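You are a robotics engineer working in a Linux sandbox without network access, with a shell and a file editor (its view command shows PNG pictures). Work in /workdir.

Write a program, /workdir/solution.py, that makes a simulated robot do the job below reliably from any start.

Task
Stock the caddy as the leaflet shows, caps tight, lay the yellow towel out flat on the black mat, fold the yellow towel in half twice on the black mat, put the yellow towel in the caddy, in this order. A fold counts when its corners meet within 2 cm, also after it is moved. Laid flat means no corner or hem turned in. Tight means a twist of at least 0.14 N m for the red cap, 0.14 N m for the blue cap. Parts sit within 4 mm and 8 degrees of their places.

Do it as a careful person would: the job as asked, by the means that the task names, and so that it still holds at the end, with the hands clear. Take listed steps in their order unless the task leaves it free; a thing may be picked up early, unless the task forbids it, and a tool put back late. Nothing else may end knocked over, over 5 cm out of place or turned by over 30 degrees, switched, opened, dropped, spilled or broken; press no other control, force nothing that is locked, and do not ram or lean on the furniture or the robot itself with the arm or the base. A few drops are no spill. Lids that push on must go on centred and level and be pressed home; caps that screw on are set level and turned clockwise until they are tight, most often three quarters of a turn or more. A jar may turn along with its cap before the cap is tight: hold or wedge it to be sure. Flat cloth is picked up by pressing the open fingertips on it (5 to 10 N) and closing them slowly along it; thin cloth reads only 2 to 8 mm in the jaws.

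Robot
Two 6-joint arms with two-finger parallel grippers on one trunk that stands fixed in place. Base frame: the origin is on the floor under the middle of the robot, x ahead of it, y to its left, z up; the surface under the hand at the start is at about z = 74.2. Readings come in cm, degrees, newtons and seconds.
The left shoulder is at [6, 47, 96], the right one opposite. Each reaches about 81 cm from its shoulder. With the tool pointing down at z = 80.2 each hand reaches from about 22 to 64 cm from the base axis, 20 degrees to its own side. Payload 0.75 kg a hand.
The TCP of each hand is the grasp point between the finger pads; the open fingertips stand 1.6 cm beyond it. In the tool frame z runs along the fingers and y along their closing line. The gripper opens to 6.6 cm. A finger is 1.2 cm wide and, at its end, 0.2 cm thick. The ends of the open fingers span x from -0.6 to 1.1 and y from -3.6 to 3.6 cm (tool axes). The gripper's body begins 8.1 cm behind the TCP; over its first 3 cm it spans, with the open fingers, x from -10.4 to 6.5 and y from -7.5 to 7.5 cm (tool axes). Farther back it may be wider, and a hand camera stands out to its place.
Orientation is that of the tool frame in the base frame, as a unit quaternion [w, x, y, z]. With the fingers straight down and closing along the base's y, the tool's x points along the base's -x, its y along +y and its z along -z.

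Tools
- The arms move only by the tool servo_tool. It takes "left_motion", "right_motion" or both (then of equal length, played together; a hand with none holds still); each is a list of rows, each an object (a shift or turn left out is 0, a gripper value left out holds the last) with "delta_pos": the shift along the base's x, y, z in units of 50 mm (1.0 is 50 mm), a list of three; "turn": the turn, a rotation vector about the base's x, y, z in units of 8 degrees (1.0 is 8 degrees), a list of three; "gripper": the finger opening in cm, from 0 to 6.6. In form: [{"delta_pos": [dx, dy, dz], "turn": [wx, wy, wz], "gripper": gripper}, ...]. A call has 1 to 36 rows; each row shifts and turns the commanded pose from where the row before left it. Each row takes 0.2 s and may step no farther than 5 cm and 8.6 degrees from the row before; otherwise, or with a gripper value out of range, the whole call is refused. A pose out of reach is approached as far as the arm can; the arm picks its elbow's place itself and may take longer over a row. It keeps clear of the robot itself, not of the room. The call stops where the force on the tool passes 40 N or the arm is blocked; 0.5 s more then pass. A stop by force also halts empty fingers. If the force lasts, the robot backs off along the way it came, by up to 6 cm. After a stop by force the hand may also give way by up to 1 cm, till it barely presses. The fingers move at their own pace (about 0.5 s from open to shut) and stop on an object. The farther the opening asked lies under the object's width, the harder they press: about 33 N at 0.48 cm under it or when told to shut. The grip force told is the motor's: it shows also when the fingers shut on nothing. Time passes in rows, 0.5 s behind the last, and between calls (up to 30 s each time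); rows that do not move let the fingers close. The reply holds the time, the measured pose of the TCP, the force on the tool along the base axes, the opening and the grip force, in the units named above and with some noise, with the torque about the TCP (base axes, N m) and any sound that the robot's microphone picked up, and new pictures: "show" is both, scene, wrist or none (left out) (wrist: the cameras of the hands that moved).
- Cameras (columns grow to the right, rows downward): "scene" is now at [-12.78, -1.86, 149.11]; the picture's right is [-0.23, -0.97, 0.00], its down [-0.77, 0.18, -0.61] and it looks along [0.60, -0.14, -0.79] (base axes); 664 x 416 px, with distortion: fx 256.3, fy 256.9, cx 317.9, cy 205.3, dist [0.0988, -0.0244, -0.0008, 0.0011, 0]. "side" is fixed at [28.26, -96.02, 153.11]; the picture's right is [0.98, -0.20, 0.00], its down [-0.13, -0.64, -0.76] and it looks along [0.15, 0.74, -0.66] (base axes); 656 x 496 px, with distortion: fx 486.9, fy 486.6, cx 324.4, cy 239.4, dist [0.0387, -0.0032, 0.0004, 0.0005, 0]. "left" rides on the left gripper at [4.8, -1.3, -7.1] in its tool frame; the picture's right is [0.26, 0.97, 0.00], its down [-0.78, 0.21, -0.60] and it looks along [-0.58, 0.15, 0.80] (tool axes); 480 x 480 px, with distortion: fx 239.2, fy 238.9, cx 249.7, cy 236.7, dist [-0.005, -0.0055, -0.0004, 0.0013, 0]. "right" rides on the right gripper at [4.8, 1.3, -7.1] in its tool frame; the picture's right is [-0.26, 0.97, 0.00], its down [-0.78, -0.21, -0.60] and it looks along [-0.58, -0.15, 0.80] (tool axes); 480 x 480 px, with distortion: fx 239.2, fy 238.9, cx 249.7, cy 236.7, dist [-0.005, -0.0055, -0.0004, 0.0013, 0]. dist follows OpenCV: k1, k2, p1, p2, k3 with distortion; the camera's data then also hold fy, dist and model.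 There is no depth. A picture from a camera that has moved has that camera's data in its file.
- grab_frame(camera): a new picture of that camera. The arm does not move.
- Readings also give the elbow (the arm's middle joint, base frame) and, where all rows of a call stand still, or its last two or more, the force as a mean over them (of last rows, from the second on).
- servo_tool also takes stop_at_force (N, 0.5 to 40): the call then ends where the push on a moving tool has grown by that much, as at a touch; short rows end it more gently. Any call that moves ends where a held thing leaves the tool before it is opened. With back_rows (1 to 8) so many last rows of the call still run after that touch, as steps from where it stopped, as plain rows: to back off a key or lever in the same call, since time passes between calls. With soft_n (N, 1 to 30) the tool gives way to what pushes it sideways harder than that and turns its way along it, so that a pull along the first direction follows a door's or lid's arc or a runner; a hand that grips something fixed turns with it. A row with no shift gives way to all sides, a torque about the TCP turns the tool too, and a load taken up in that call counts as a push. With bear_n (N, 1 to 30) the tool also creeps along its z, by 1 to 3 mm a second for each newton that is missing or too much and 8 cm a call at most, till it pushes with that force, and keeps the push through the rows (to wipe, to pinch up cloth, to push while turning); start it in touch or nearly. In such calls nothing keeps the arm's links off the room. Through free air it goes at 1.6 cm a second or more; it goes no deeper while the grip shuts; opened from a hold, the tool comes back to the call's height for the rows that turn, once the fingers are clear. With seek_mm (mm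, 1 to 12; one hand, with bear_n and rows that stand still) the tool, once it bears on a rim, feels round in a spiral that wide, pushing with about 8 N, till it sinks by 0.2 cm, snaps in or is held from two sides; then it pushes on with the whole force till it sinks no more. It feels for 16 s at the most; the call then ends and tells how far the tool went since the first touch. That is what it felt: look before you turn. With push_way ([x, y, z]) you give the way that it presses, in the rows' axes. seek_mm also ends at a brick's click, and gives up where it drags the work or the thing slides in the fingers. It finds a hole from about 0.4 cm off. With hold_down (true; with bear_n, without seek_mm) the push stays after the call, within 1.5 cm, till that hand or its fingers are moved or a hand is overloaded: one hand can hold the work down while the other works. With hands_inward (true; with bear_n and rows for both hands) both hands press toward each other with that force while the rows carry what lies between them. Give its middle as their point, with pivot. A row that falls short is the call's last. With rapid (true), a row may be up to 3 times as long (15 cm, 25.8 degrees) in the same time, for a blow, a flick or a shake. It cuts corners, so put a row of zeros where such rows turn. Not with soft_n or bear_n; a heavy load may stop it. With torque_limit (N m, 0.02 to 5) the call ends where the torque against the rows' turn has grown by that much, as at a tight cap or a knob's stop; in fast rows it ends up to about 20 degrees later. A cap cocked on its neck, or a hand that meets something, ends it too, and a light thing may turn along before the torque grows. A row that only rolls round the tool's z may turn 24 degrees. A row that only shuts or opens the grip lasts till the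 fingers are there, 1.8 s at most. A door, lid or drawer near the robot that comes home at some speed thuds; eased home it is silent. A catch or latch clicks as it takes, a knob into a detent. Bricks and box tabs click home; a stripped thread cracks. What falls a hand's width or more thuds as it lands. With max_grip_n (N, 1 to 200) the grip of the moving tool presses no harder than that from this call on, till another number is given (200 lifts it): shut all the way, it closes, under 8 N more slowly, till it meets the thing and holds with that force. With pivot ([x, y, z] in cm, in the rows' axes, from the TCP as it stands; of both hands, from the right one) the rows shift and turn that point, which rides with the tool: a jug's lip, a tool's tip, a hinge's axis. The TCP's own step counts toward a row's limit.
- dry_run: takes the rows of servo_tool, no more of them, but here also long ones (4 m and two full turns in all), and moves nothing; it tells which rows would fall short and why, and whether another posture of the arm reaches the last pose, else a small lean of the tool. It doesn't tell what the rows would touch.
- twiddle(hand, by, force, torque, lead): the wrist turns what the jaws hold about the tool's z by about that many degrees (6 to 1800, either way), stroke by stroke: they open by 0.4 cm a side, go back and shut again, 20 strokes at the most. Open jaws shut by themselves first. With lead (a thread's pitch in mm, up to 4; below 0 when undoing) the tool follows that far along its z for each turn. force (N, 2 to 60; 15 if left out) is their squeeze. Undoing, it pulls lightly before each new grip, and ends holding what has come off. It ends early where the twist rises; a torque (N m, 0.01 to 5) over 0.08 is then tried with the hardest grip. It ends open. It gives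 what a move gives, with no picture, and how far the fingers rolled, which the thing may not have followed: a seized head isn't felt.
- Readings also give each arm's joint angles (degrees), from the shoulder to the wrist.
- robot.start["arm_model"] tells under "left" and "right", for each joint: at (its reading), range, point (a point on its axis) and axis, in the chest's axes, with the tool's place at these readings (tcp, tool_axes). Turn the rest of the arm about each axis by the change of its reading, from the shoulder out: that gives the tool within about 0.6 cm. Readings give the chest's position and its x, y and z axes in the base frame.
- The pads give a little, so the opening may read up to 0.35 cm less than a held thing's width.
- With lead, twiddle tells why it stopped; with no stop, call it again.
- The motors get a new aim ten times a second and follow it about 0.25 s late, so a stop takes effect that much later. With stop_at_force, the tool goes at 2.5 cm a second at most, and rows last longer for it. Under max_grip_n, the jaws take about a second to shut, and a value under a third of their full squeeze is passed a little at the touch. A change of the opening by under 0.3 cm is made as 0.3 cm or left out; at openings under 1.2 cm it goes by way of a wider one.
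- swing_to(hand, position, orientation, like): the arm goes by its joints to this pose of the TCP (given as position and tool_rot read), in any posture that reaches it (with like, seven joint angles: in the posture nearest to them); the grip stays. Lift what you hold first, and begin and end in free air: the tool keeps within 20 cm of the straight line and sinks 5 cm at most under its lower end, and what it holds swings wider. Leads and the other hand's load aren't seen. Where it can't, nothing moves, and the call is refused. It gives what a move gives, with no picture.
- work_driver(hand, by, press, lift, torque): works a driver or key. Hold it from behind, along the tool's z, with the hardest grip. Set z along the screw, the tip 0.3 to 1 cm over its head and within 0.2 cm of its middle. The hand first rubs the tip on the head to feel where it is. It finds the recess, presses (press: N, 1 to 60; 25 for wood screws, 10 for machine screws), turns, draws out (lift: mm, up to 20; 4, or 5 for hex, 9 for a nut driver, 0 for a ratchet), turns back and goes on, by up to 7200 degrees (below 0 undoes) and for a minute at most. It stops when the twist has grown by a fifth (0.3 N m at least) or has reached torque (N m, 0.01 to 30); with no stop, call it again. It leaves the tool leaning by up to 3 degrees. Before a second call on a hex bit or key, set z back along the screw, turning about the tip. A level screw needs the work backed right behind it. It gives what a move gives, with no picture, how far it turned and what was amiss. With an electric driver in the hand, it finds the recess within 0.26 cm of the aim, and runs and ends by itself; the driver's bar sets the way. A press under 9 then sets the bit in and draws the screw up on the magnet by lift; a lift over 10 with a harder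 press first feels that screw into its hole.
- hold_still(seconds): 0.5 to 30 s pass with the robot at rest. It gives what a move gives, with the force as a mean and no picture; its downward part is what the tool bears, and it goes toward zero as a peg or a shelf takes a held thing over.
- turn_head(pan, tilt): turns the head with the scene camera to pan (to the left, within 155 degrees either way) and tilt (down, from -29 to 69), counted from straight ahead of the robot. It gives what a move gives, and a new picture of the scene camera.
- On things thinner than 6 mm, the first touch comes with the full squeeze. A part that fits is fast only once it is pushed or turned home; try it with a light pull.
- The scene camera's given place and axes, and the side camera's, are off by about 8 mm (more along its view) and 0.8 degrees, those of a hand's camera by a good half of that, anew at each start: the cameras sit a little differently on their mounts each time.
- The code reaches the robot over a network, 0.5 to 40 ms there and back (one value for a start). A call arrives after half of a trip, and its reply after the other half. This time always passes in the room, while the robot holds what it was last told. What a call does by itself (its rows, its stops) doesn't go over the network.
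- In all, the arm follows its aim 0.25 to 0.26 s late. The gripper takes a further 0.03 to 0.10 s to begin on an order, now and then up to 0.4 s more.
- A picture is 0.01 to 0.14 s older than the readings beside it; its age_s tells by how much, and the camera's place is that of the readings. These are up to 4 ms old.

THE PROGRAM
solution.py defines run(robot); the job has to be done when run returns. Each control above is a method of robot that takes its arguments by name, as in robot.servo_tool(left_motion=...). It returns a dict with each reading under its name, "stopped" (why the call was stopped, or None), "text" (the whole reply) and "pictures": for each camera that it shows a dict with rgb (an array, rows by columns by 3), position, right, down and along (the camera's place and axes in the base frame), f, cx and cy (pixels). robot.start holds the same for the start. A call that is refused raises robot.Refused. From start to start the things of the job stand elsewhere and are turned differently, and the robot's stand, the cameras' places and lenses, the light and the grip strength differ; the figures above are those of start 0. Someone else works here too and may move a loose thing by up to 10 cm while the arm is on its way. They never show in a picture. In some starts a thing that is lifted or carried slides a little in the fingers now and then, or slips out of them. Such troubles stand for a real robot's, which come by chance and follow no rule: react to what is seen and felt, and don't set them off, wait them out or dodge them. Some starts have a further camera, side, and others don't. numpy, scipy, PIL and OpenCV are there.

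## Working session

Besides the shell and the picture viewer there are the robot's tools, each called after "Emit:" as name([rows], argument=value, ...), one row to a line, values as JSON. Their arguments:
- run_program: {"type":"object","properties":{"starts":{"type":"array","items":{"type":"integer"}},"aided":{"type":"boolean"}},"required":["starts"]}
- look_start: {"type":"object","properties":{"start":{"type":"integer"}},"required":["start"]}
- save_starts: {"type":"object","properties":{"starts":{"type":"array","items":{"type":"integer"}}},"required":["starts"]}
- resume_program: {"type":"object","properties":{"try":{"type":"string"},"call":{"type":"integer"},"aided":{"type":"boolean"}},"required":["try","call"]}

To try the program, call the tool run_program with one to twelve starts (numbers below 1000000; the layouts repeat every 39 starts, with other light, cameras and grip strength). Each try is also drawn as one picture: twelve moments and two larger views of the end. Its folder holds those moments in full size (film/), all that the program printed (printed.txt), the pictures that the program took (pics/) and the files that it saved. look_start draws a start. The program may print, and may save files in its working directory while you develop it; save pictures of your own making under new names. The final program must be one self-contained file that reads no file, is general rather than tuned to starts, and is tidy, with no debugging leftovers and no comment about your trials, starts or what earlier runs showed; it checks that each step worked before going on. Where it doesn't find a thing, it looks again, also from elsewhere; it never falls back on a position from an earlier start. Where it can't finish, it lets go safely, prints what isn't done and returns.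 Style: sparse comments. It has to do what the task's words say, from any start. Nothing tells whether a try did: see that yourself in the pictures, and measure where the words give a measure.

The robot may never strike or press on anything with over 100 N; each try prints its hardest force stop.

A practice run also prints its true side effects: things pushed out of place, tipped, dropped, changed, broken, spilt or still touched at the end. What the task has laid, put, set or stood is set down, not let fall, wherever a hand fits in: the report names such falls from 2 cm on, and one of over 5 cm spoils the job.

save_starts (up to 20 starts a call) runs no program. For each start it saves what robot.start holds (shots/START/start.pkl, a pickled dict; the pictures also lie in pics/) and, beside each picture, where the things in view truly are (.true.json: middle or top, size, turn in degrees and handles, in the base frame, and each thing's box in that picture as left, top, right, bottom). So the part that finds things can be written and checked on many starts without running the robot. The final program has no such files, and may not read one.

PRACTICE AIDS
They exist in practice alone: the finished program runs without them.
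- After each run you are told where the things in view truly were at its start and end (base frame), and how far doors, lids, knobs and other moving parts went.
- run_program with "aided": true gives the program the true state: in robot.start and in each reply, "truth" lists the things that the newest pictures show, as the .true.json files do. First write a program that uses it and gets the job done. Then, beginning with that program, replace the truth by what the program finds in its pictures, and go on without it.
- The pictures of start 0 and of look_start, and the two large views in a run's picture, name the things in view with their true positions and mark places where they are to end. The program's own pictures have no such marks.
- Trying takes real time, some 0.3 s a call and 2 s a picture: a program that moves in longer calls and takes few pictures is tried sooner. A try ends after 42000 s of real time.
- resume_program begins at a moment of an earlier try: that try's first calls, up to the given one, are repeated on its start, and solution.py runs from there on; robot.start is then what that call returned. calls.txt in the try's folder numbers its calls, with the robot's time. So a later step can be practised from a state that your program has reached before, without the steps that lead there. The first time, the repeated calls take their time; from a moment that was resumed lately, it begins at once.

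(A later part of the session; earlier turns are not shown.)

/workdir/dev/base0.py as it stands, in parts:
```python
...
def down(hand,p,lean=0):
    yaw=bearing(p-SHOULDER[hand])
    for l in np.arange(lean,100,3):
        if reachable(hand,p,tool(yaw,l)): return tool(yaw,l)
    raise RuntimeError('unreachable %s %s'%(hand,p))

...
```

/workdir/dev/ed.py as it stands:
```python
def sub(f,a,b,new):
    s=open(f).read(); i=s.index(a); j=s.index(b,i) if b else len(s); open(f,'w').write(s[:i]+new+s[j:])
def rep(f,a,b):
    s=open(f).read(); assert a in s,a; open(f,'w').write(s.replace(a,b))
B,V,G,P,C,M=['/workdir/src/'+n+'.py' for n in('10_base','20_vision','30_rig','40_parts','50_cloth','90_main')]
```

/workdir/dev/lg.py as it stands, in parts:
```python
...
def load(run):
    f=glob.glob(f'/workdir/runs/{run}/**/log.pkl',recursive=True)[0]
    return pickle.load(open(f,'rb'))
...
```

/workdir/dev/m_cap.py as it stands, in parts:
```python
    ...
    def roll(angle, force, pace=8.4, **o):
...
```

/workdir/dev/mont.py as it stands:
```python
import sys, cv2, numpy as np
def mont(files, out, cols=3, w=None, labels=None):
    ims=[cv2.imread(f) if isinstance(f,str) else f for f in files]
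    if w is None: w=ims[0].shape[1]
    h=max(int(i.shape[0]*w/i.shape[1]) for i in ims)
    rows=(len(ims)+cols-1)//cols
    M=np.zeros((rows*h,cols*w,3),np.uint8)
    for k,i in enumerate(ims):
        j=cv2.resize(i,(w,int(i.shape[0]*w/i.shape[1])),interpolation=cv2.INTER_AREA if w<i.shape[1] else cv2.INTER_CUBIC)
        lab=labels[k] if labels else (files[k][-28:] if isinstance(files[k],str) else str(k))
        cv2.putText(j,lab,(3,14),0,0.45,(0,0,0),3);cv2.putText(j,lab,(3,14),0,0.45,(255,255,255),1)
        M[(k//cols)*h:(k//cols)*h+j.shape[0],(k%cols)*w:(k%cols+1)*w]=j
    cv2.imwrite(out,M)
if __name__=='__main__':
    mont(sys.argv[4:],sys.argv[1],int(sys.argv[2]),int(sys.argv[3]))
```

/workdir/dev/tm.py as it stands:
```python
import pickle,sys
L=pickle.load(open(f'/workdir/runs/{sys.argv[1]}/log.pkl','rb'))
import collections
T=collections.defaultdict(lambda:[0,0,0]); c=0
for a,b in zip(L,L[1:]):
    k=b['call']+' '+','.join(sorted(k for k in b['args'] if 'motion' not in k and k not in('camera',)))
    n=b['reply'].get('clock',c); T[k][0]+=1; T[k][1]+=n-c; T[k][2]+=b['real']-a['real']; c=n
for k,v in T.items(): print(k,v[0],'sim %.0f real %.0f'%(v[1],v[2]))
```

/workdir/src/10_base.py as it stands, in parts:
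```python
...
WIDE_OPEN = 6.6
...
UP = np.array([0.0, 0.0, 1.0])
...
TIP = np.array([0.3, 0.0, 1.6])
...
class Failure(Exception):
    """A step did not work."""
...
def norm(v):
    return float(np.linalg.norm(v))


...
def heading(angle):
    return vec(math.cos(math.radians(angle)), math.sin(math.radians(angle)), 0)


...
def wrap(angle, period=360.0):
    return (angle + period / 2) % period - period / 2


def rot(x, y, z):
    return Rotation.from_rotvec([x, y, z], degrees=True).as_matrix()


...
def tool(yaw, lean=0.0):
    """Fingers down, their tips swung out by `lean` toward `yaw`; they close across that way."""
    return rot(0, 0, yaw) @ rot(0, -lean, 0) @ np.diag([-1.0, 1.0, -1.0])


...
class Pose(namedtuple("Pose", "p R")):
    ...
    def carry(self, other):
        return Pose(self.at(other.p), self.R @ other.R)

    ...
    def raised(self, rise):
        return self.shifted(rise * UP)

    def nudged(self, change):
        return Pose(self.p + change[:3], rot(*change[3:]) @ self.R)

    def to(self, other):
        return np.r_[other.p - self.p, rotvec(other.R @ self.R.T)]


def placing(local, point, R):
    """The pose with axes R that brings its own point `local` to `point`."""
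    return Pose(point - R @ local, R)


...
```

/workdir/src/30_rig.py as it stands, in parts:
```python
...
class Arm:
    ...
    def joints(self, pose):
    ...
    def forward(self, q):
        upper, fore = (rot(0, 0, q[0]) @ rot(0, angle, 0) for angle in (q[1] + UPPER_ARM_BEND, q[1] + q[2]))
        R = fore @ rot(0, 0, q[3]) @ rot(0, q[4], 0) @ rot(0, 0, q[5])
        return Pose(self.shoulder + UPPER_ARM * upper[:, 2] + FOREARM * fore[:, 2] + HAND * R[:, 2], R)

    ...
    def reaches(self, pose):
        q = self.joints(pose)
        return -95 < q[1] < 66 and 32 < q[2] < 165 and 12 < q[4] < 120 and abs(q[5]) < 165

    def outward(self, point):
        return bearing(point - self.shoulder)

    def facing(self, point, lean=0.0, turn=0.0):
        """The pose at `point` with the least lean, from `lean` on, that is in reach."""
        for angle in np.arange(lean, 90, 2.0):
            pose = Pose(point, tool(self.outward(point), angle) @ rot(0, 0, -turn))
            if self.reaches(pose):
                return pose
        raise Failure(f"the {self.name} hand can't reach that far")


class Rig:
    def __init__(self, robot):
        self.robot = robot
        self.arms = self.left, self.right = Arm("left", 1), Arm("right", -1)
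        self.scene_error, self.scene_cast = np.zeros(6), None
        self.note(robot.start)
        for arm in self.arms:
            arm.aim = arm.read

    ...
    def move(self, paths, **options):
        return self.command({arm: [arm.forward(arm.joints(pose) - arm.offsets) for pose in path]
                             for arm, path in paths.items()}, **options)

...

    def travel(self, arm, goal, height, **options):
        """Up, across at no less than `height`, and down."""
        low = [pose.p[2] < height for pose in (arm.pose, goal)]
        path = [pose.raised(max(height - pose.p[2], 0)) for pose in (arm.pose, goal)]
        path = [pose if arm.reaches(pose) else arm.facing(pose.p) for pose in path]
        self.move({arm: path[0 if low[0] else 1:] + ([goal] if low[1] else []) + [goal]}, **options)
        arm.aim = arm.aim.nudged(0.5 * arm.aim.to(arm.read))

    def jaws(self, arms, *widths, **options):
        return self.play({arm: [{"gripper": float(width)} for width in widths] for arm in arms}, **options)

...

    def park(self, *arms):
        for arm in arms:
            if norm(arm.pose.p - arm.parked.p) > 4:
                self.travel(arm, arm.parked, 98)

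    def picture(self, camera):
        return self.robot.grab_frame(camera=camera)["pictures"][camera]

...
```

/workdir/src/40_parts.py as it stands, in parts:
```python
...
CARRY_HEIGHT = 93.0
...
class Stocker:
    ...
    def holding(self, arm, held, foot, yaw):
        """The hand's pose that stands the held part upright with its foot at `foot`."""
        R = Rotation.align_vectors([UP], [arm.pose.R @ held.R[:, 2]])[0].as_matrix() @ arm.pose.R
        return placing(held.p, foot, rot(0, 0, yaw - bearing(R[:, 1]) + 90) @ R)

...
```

View /workdir/v/a.png

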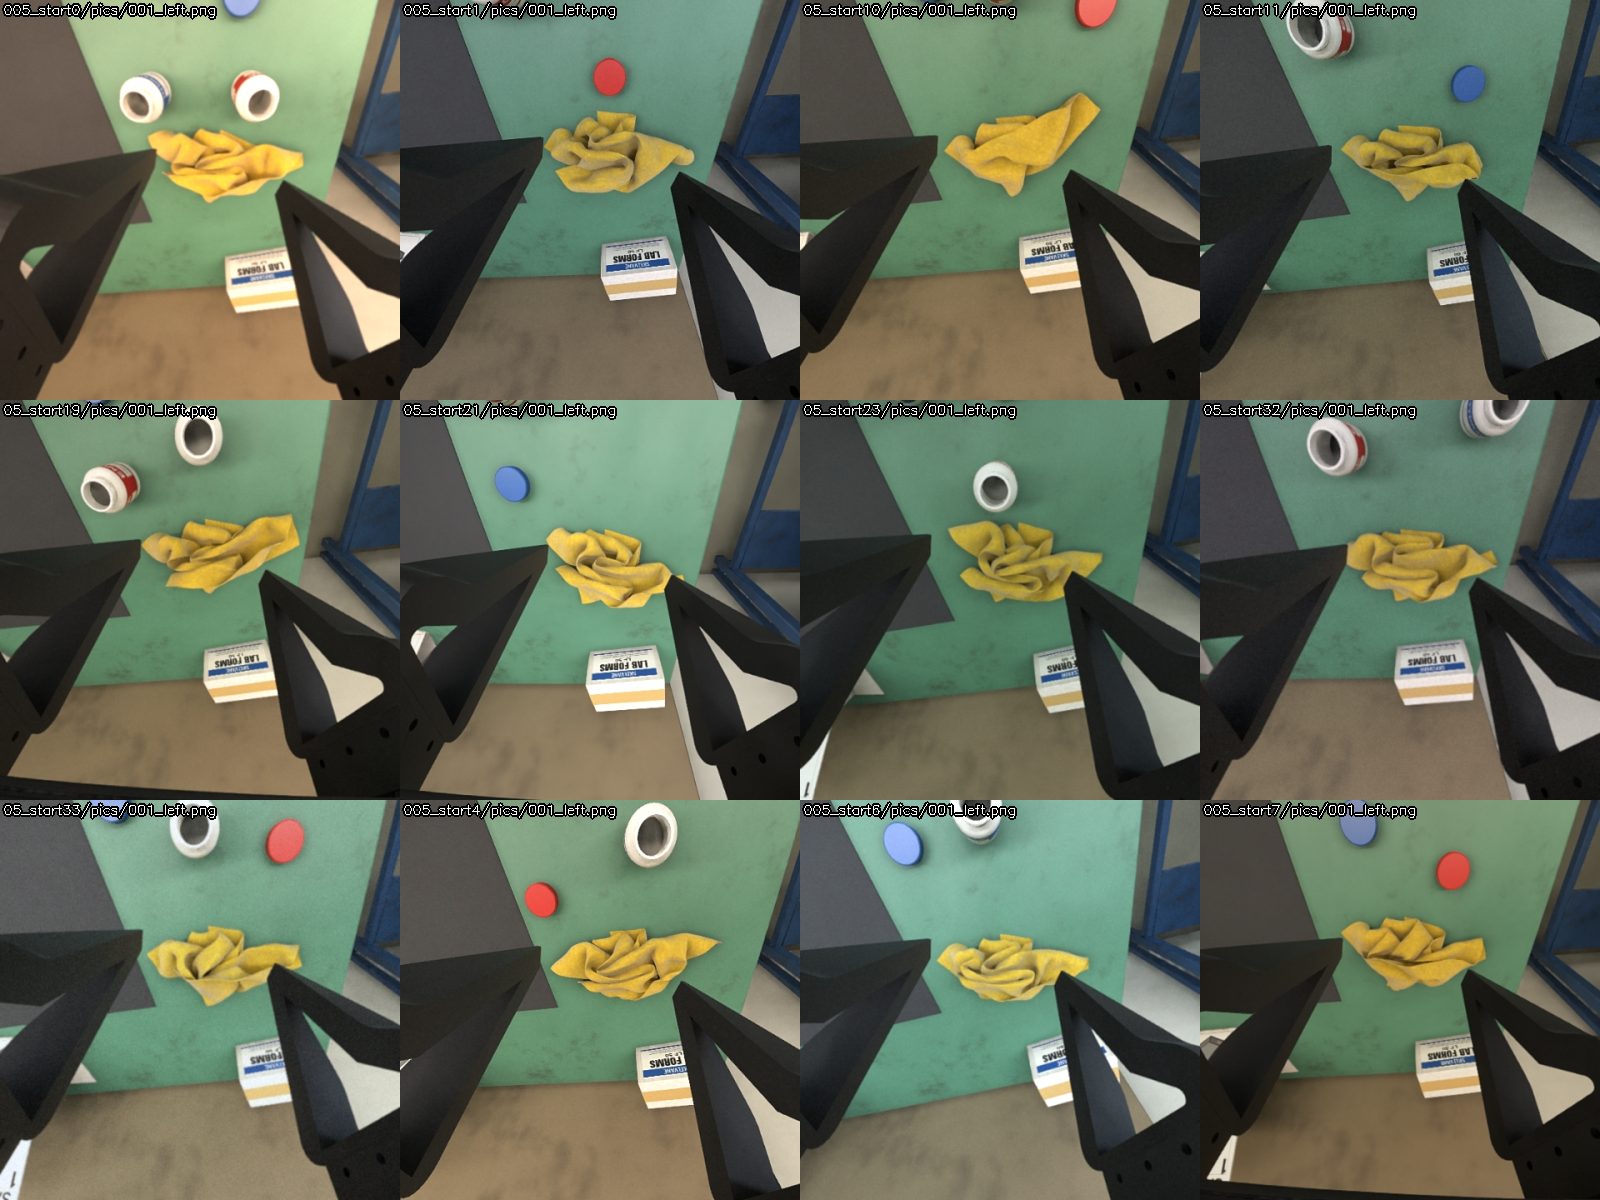

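View /workdir/v/b.png

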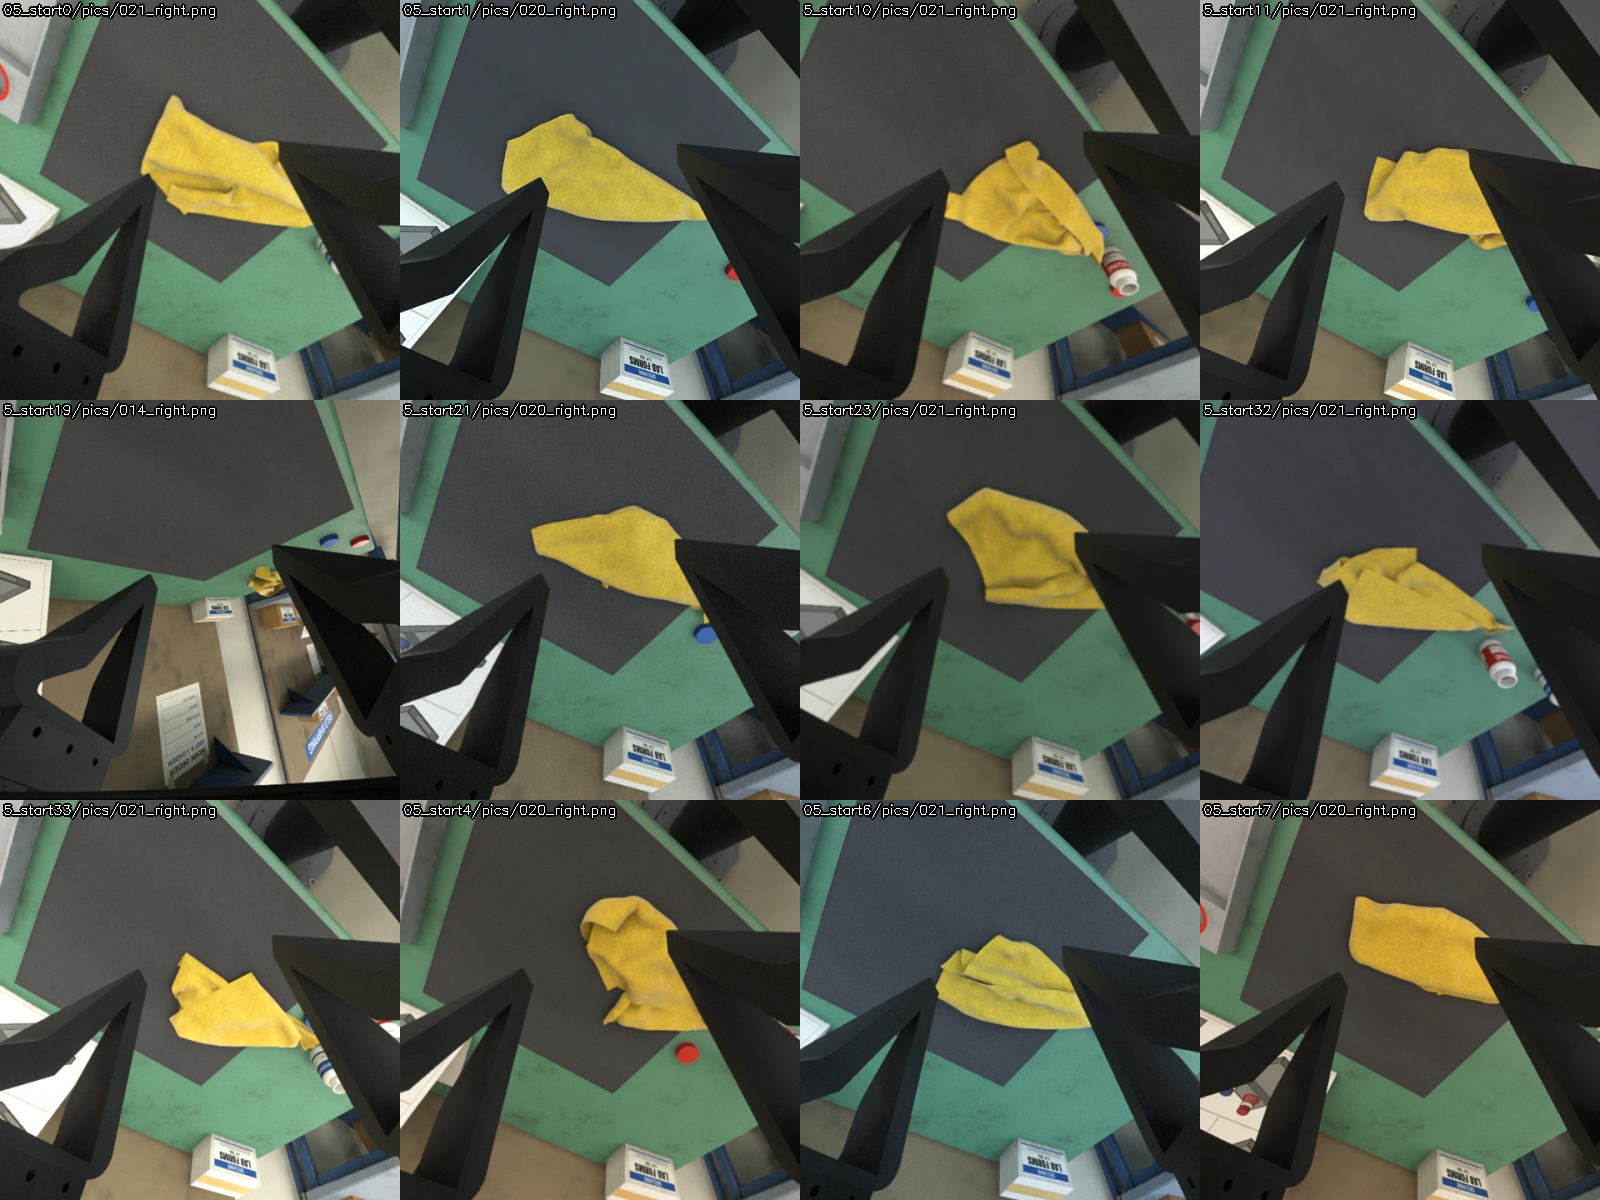

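```bash
cd /workdir; python3 - <<'E'
import sys,glob,cv2
sys.path.insert(0,'dev')
from mont import mont
ims=[];lab=[]
for s in (0,1,10,11,21,23,32,33,4,6,7):
    f=sorted(glob.glob(f'runs/005_start{s}/pics/*_scene.png'))[2]
    ims.append(cv2.imread(f)[60:330,200:470]);lab.append(str(s))
    f=sorted(glob.glob(f'runs/005_start{s}/pics/*_right.png'))[2]
    ims.append(cv2.imread(f)[100:480,50:430]);lab.append(str(s))
mont(ims,'v/a.png',6,270,lab)
E
```

```text
(no output)
```

View /workdir/v/a.png

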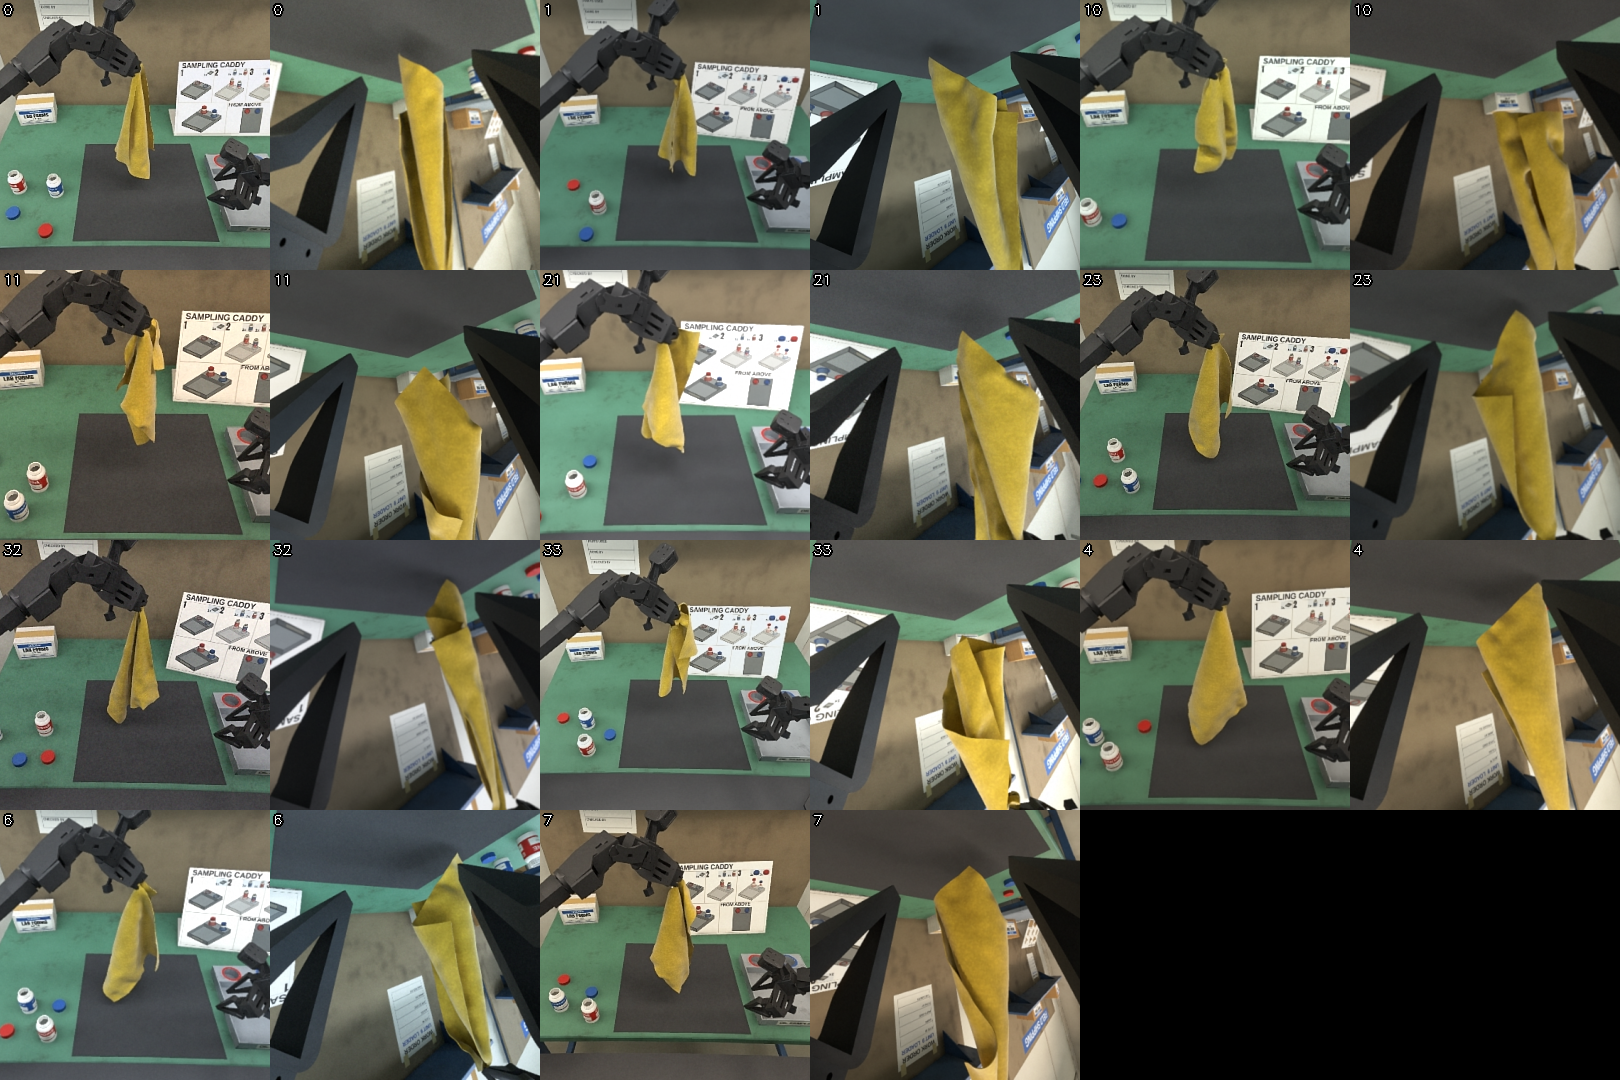

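```bash
cd /workdir; cat dev/lg.py; python3 - <<'E'
import pickle,numpy as np
for s in (0,1,4,19,33):
    L=pickle.load(open(f'runs/005_start{s}/log.pkl','rb'))
    if s==0: print(L[8].keys())
    c=0
    for n,e in enumerate(L[6:12],6):
        r=e.get('reply',e)
        print(s,n,r.get('clock'),r.get('left_position'),r.get('left_grip_width'),r.get('left_ft_force'),r.get('stopped'))
L=pickle.load(open(f'runs/005_start0/log.pkl','rb'))
print(L[9].get('reply',L[9])['text'][:900])
for s in (0,1,4,6,7,21,23,32):
    L=pickle.load(open(f'runs/005_start{s}/log.pkl','rb'))
    t=[t for t in L[14].get('reply',L[14])['truth'] if t['name']=='yellow towel'][0]; c=np.array(t['own_corners']); k=c[:,2].argmax(); c=np.roll(c,-k,0)
    print(s,np.linalg.norm(c-c[0],axis=1).round(1), c[0], L[14].get('reply',L[14])['left_position'])
E
```

```text
import pickle, sys, glob, cv2, numpy as np
sys.path.insert(0,'/workdir/dev')
from mont import mont
def load(run):
    f=glob.glob(f'/workdir/runs/{run}/**/log.pkl',recursive=True)[0]
    return pickle.load(open(f,'rb'))
def bgr(p): return np.ascontiguousarray(p['rgb'][...,::-1])Traceback (most recent call last):
  File "<stdin>", line 4, in <module>
AttributeError: 'tuple' object has no attribute 'keys'
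```

```bash
cd /workdir; python3 - <<'E'
import pickle,numpy as np
for s in (0,1,19):
    L=pickle.load(open(f'runs/005_start{s}/log.pkl','rb'))
    for n,e in enumerate(L[6:12],6):
        r=[x for x in e if isinstance(x,dict) and 'text' in x][0]
        print(s,n,e[0],r.get('clock'),r.get('left_position'),r.get('left_grip_width'),r.get('left_ft_force'),r.get('stopped'))
for s in (0,1,4,6,7,21,23,32):
    L=pickle.load(open(f'runs/005_start{s}/log.pkl','rb'))
    R=[[x for x in e if isinstance(x,dict) and 'text' in x][0] for e in L]
    r=[r for r in R if 'right' in r['pictures'] and r['clock']>10][0]
    t=[t for t in r['truth'] if t['name']=='yellow towel'][0]; c=np.array(t['own_corners']); k=c[:,2].argmax(); c=np.roll(c,-k,0)
    print(s,np.linalg.norm(c-c[0],axis=1).round(1), c[0], r['left_position'])
E
```

```text
0 6 hang 25.0 [44.1, -4.06, 119.77] 0.25 [-10.4, 12.2, -9.0] None
0 7 laid 34.5 [25.1, 41.88, 103.79] 3.04 [5.8, -1.5, 2.3] None
0 8 laid 36.6 [25.01, 41.93, 103.78] 3.04 [4.9, -1.2, 1.6] None
1 6 hang 20.3 [44.42, -4.26, 120.37] 0.22 [-2.2, 2.9, -2.4] None
1 7 laid 29.8 [25.42, 41.87, 104.05] 3.0 [5.7, -1.8, 2.3] None
1 8 laid 32.1 [25.3, 41.91, 104.06] 3.0 [4.7, -0.8, 0.6] None
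19 6 hang 25.5 [43.89, -4.23, 119.68] 0.0 [-6.4, 10.6, -7.2] None
19 7 laid 35.1 [25.39, 42.02, 103.75] 3.0 [5.6, -1.6, 1.7] None
0 [ 0.  32.  44.4 30. ] [ 45.3  -5.9 120.2] [44.1, -4.06, 119.77]
1 [ 0.  29.3 44.4 31.8] [ 43.   -3.2 120.9] [44.42, -4.26, 120.37]
4 [ 0.  27.6 44.1 31.3] [ 44.6  -5.8 119.9] [43.97, -4.55, 119.72]
6 [ 0.  29.8 39.8 23. ] [ 43.7  -8.1 115.3] [44.14, -4.27, 119.96]
7 [ 0.  25.7 32.8 14. ] [ 46.4  -8.8 112. ] [44.36, -4.17, 119.94]
21 [ 0.  31.9 37.8 24.8] [ 46.  -10.1 118.8] [44.04, -4.2, 119.7]
23 [ 0.  31.1 42.7 26.1] [ 46.5  -6.3 119.8] [44.35, -3.97, 120.15]
32 [ 0.  30.5 46.3 31.6] [ 44.2  -4.7 121.2] [44.1, -3.88, 119.76]
```

```bash
cd /workdir
python3 - <<'E'
exec(open('dev/ed.py').read())
sub(G,'    def facing(self','class Rig:','''    def facing(self, point, lean=0.0, turn=0.0, local=0 * TIP):
        """The pose with `local` at `point` and the least lean, from `lean` on, that is in reach."""
        for angle in np.arange(lean, 100, 2.0):
            pose = placing(local, point, tool(self.outward(point), angle) @ rot(0, 0, -turn))
            if self.reaches(pose):
                return pose
        raise Failure(f"the {self.name} hand can't reach that far")

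    def standing(self, point, yaw):
        """The pose with both fingertips at `point` that faces as nearly `yaw` as the reach allows."""
        options = [(abs(wrap(turn, 180)) + 0.8 * abs(lean - 6) + 20 * (abs(turn) > 90), turn, lean)
                   for turn in range(-180, 180, 10) for lean in range(-24, 37, 3)
                   if abs(wrap(yaw + turn - self.outward(point))) < 125]
        for cost, turn, lean in sorted(options):
            pose = placing(TIP, point, tool(yaw + turn, lean))
            if self.reaches(pose) and self.reaches(pose.raised(7)):
                return pose, cost
        return None, math.inf


''')
sub(G,'    def travel(self','    def jaws(','''    def travel(self, goals, height, **options):
        """Up, across at no less than `height`, and down."""
        paths = {}
        for arm, goal in goals.items():
            start, end = (pose.raised(max(height - pose.p[2], 0)) for pose in (arm.pose, goal))
            start, end = (pose if arm.reaches(pose) else arm.facing(pose.p) for pose in (start, end))
            middle = Pose((start.p + end.p) / 2, arm.forward((arm.joints(start) + arm.joints(end)) / 2).R)
            paths[arm] = [start, middle, end, goal, goal]
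        self.move(paths, **options)
        for arm in goals:
            arm.aim = arm.aim

''')
E
grep -n "travel\|nudged" src/*.py | head -30
```

```text
src/10_base.py:112:    def nudged(self, change):
src/30_rig.py:139:    def travel(self, goals, height, **options):
src/30_rig.py:160:                self.travel(arm, arm.parked, 98)
src/30_rig.py:173:        return View(picture, camera_pose(picture).nudged(self.scene_error), self.scene_cast)
src/30_rig.py:191:            edges = mat_edges(scene, placed, scene.pose.nudged(x[3:9]))
src/30_rig.py:208:            self.travel(arm, arm.facing(point, -8, turn * arm.side), 96)
src/40_parts.py:63:            rig.travel(arm, above if arm.reaches(above) else arm.facing(above.p), CARRY_HEIGHT, grip=WIDE_OPEN)
src/40_parts.py:112:        rig.travel(arm, self.holding(arm, held, spot + 3 * UP, arm.outward(spot)), CARRY_HEIGHT)
src/40_parts.py:129:        rig.travel(arm, self.holding(arm, held, well + 6 * UP, yaw), CARRY_HEIGHT)
src/40_parts.py:159:        rig.travel(arm, self.holding(arm, held, mouth + 8 * UP + 2.2 * heading(yaw), yaw), CARRY_HEIGHT)
```

```bash
cd /workdir; python3 - <<'E'
exec(open('dev/ed.py').read())
rep(G,"            arm.aim = arm.aim\n","            arm.aim = arm.aim.nudged(0.5 * arm.aim.to(arm.read))\n")
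sub(G,'    def park(self','    def picture(','''    def park(self, *arms, **options):
        goals = {arm: arm.parked for arm in arms if norm(arm.pose.p - arm.parked.p) > 4}
        if goals:
            self.travel(goals, 96, **options)

''')
rep(G,"self.travel(arm, arm.facing(point, -8, turn * arm.side), 96)","self.travel({arm: arm.facing(point, -8, turn * arm.side)}, 96)")
rep(P,"rig.travel(arm, above if arm.reaches(above) else arm.facing(above.p), CARRY_HEIGHT, grip=WIDE_OPEN)","rig.travel({arm: above if arm.reaches(above) else arm.facing(above.p)}, CARRY_HEIGHT, grip=WIDE_OPEN)")
rep(P,"rig.travel(arm, self.holding(arm, held, spot + 3 * UP, arm.outward(spot)), CARRY_HEIGHT)","rig.travel({arm: self.holding(arm, held, spot + 3 * UP, arm.outward(spot))}, CARRY_HEIGHT)")
rep(P,"rig.travel(arm, self.holding(arm, held, well + 6 * UP, yaw), CARRY_HEIGHT)","rig.travel({arm: self.holding(arm, held, well + 6 * UP, yaw)}, CARRY_HEIGHT)")
rep(P,"rig.travel(arm, self.holding(arm, held, mouth + 8 * UP + 2.2 * heading(yaw), yaw), CARRY_HEIGHT)","rig.travel({arm: self.holding(arm, held, mouth + 8 * UP + 2.2 * heading(yaw), yaw)}, CARRY_HEIGHT)")
E
for s in 10 5 7; do echo == $s; grep -vE " (roll|regrip)" runs/009_start$s/notes.txt | cut -c1-160 | tail -22; done; python3 dev/tm.py 009_start10
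```

```text
== 10
49 down 0.30 [-0.02 -0.11 0.22] [-0.13 -0.12 -0.11] [1.5, 0.9, 3.5]
50 down -0.60 [-0.00 -0.10 -0.68] [0.43 -0.08 0.23] [3.3, -0.1, 3.4]
51 home [0.18 -0.05 -3.42] [0.2, -0.5, 8.3]
54 seated [0.12 -0.09 -3.49] 0.76 true [0.03 -0.09 -3.25] 0.0
57 above left red cap coarse [-0.50 -0.09 0.17] 1.00 err [0.90 -0.16 -0.17] 1.00
59 hover [0.90 -0.21 -0.18] 1.00
61 grasp [-0.15 0.01 -0.03 -0.08 0.32 -0.01]
64 hand left red cap 4.07 [0.14 0.03 1.78] [-0.22 0.06] 1.00 1.00 err [0.90 -0.19 -0.16]
66 hand left red cap 4.07 [0.16 0.02 1.74] [-0.24 0.59] 1.00 1.00 err [0.53 -0.15 -0.17]
68 put [0.10 -0.15 -0.10]
73 above right red cap coarse [-0.11 0.04 -0.16] 1.00 err [0.71 0.06 -0.04] 0.98
75 hover [0.70 0.06 0.00] 1.00
77 grasp [-0.12 0.10 0.03 0.04 0.51 0.08]
80 hand right red cap 4.07 [-0.06 -0.02 1.68] [0.37 2.08] 1.00 1.00 err [0.60 -0.02 0.06]
82 hand right red cap 4.07 [-0.07 -0.03 1.77] [0.57 2.33] 0.95 0.95 err [0.39 -0.35 -0.03]
82 mouth [-0.15 -0.01 0.08] 0.75
83 down 2.60 [-0.06 0.14 1.58] [-0.15 -1.35 0.03] [12.5, 2.4, -3.1]
84 down 1.40 [0.01 0.02 1.49] [-0.02 0.04 -0.10] [11.8, 1.6, -3.3]
85 down 0.40 [0.08 0.03 0.83] [0.14 0.85 0.01] [0.5, 0.1, 3.6]
86 down -0.60 [0.00 0.05 -0.70] [0.10 0.04 -0.21] [-2.6, -0.2, 4.0]
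88 hand right red cap 4.07 [-0.09 -0.03 1.77] [0.55 0.57] 0.93 0.93 err [0.50 -0.29 -0.01]
88 on [0.22 0.08 -0.77] true [0.00 0.10 7.90] yaw cap -69.0 bottle 147.0 tilt 1.0
== 5
52 down 0.30 [-0.25 0.10 0.06] [-0.40 -0.59 0.07] [-5.3, 1.7, 3.1]
53 down -0.60 [0.24 -0.09 -0.40] [0.05 0.40 0.05] [1.2, -1.1, 3.5]
54 home [0.31 -0.10 -3.35] [-1.6, -1.3, 8.9]
57 seated [0.26 -0.13 -3.49] 0.76 true [0.03 -0.11 -3.25] 0.0
60 above left blue cap coarse [-0.39 0.08 0.16] 1.00 err [0.24 -0.48 -0.16] 1.00
62 hover [0.20 -0.44 -0.10] 1.00
64 grasp [-0.02 -0.09 -0.04 0.19 -0.11 -0.27]
67 hand left blue cap 4.08 [0.08 0.03 1.92] [0.06 0.67] 0.92 0.92 err [0.17 -0.37 -0.17]
69 hand left blue cap 4.08 [0.10 0.02 1.88] [-0.20 0.78] 0.97 0.97 err [-0.14 -0.32 -0.18]
71 put [-0.03 0.03 -0.08]
76 above right blue cap coarse [-0.00 0.11 -0.27] 1.00 err [-0.13 -0.13 0.07] 0.98
78 hover [-0.18 -0.11 0.14] 1.00
80 grasp [-0.08 0.11 0.07 0.13 -0.12 -0.01]
83 hand right blue cap 4.06 [-0.14 -0.04 1.71] [0.54 2.38] 0.98 0.98 err [-0.18 -0.12 0.16]
85 hand right blue cap 4.06 [-0.20 -0.07 1.83] [-0.35 0.37] 0.97 0.97 err [-0.64 -0.55 -0.11]
85 mouth [-0.18 0.07 0.02] 0.80
86 down 2.60 [0.33 0.01 2.00] [-0.15 -0.28 0.12] [11.0, -3.6, -1.7]
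87 down 1.40 [-0.06 0.19 1.18] [-0.43 -0.49 -0.48] [12.5, -3.3, -1.6]
88 down 0.40 [0.16 0.07 0.87] [0.04 0.51 0.42] [1.8, -0.6, 3.8]
89 down -0.60 [0.00 -0.04 -0.53] [0.45 0.23 0.05] [0.8, 0.2, 2.0]
91 hand right blue cap 4.06 [-0.22 -0.06 1.83] [0.40 -0.41] 0.98 0.98 err [-0.52 -0.57 -0.12]
91 on [0.14 -0.09 -0.71] true [0.00 0.10 7.90] yaw cap -124.0 bottle -146.0 tilt 1.0
== 7
49 down 0.30 [0.01 -0.05 0.24] [-0.15 0.08 -0.23] [1.7, 0.9, 2.9]
50 down -0.60 [-0.04 -0.07 -0.51] [-0.14 -0.03 0.22] [2.4, 0.7, 3.5]
51 home [0.08 -0.07 -3.40] [2.3, -0.3, 6.2]
54 seated [0.11 -0.09 -3.28] 0.70 true [0.03 -0.09 -3.25] 0.0
57 above left red cap coarse [-0.38 -0.11 0.20] 1.00 err [0.78 -0.34 -0.20] 1.00
59 hover [0.76 -0.37 -0.26] 1.00
61 grasp [-0.05 -0.12 0.01 0.26 0.21 -0.07]
64 hand left red cap 4.06 [0.04 0.01 1.82] [-0.23 1.11] 0.93 0.93 err [0.64 -0.35 -0.26]
66 hand left red cap 4.06 [0.06 0.00 1.77] [-0.55 0.34] 1.00 1.00 err [0.17 -0.25 -0.15]
68 put [0.18 0.04 -0.08]
73 above right red cap coarse [-0.17 -0.01 -0.05] 1.00 err [0.10 -0.15 -0.15] 1.00
75 hover [0.12 -0.07 -0.22] 1.00
77 grasp [-0.01 -0.10 -0.05 -0.52 0.44 -0.07]
80 hand right red cap 4.06 [0.14 -0.01 1.73] [-0.03 3.02] 0.97 0.97 err [0.03 -0.27 -0.09]
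82 hand right red cap 4.06 [0.13 -0.03 1.77] [0.10 0.54] 1.00 1.00 err [-0.26 -0.60 -0.25]
82 mouth [0.01 -0.01 -0.36] 0.88
83 down 2.60 [-0.04 0.17 1.45] [0.11 -1.35 -0.19] [16.1, 3.8, -1.7]
84 down 1.40 [-0.05 0.11 1.46] [-0.19 0.01 -0.10] [15.7, 2.4, -2.3]
85 down 0.40 [0.09 -0.03 0.94] [-0.00 0.83 0.12] [3.1, 0.7, 2.9]
86 down -0.60 [-0.02 -0.03 -0.49] [0.04 -0.09 0.11] [-4.2, 0.5, 6.5]
88 hand right red cap 4.06 [0.13 -0.02 1.77] [0.63 1.26] 0.95 0.95 err [-0.17 -0.62 -0.21]
88 on [0.11 -0.00 -0.50] true [0.00 0.00 7.90] yaw cap 51.0 bottle -121.0 tilt 1.0
servo_tool  74 sim 115 real 333
turn_head pan,tilt 1 sim 1 real 3
grab_frame  48 sim 0 real 67
servo_tool max_grip_n 8 sim 10 real 38
servo_tool bear_n,push_way 1 sim 1 real 7
servo_tool bear_n,hold_down,pivot,push_way 12 sim 19 real 102
servo_tool rapid 3 sim 8 real 28
servo_tool bear_n,hold_down,pivot,push_way,torque_limit 6 sim 15 real 89
```

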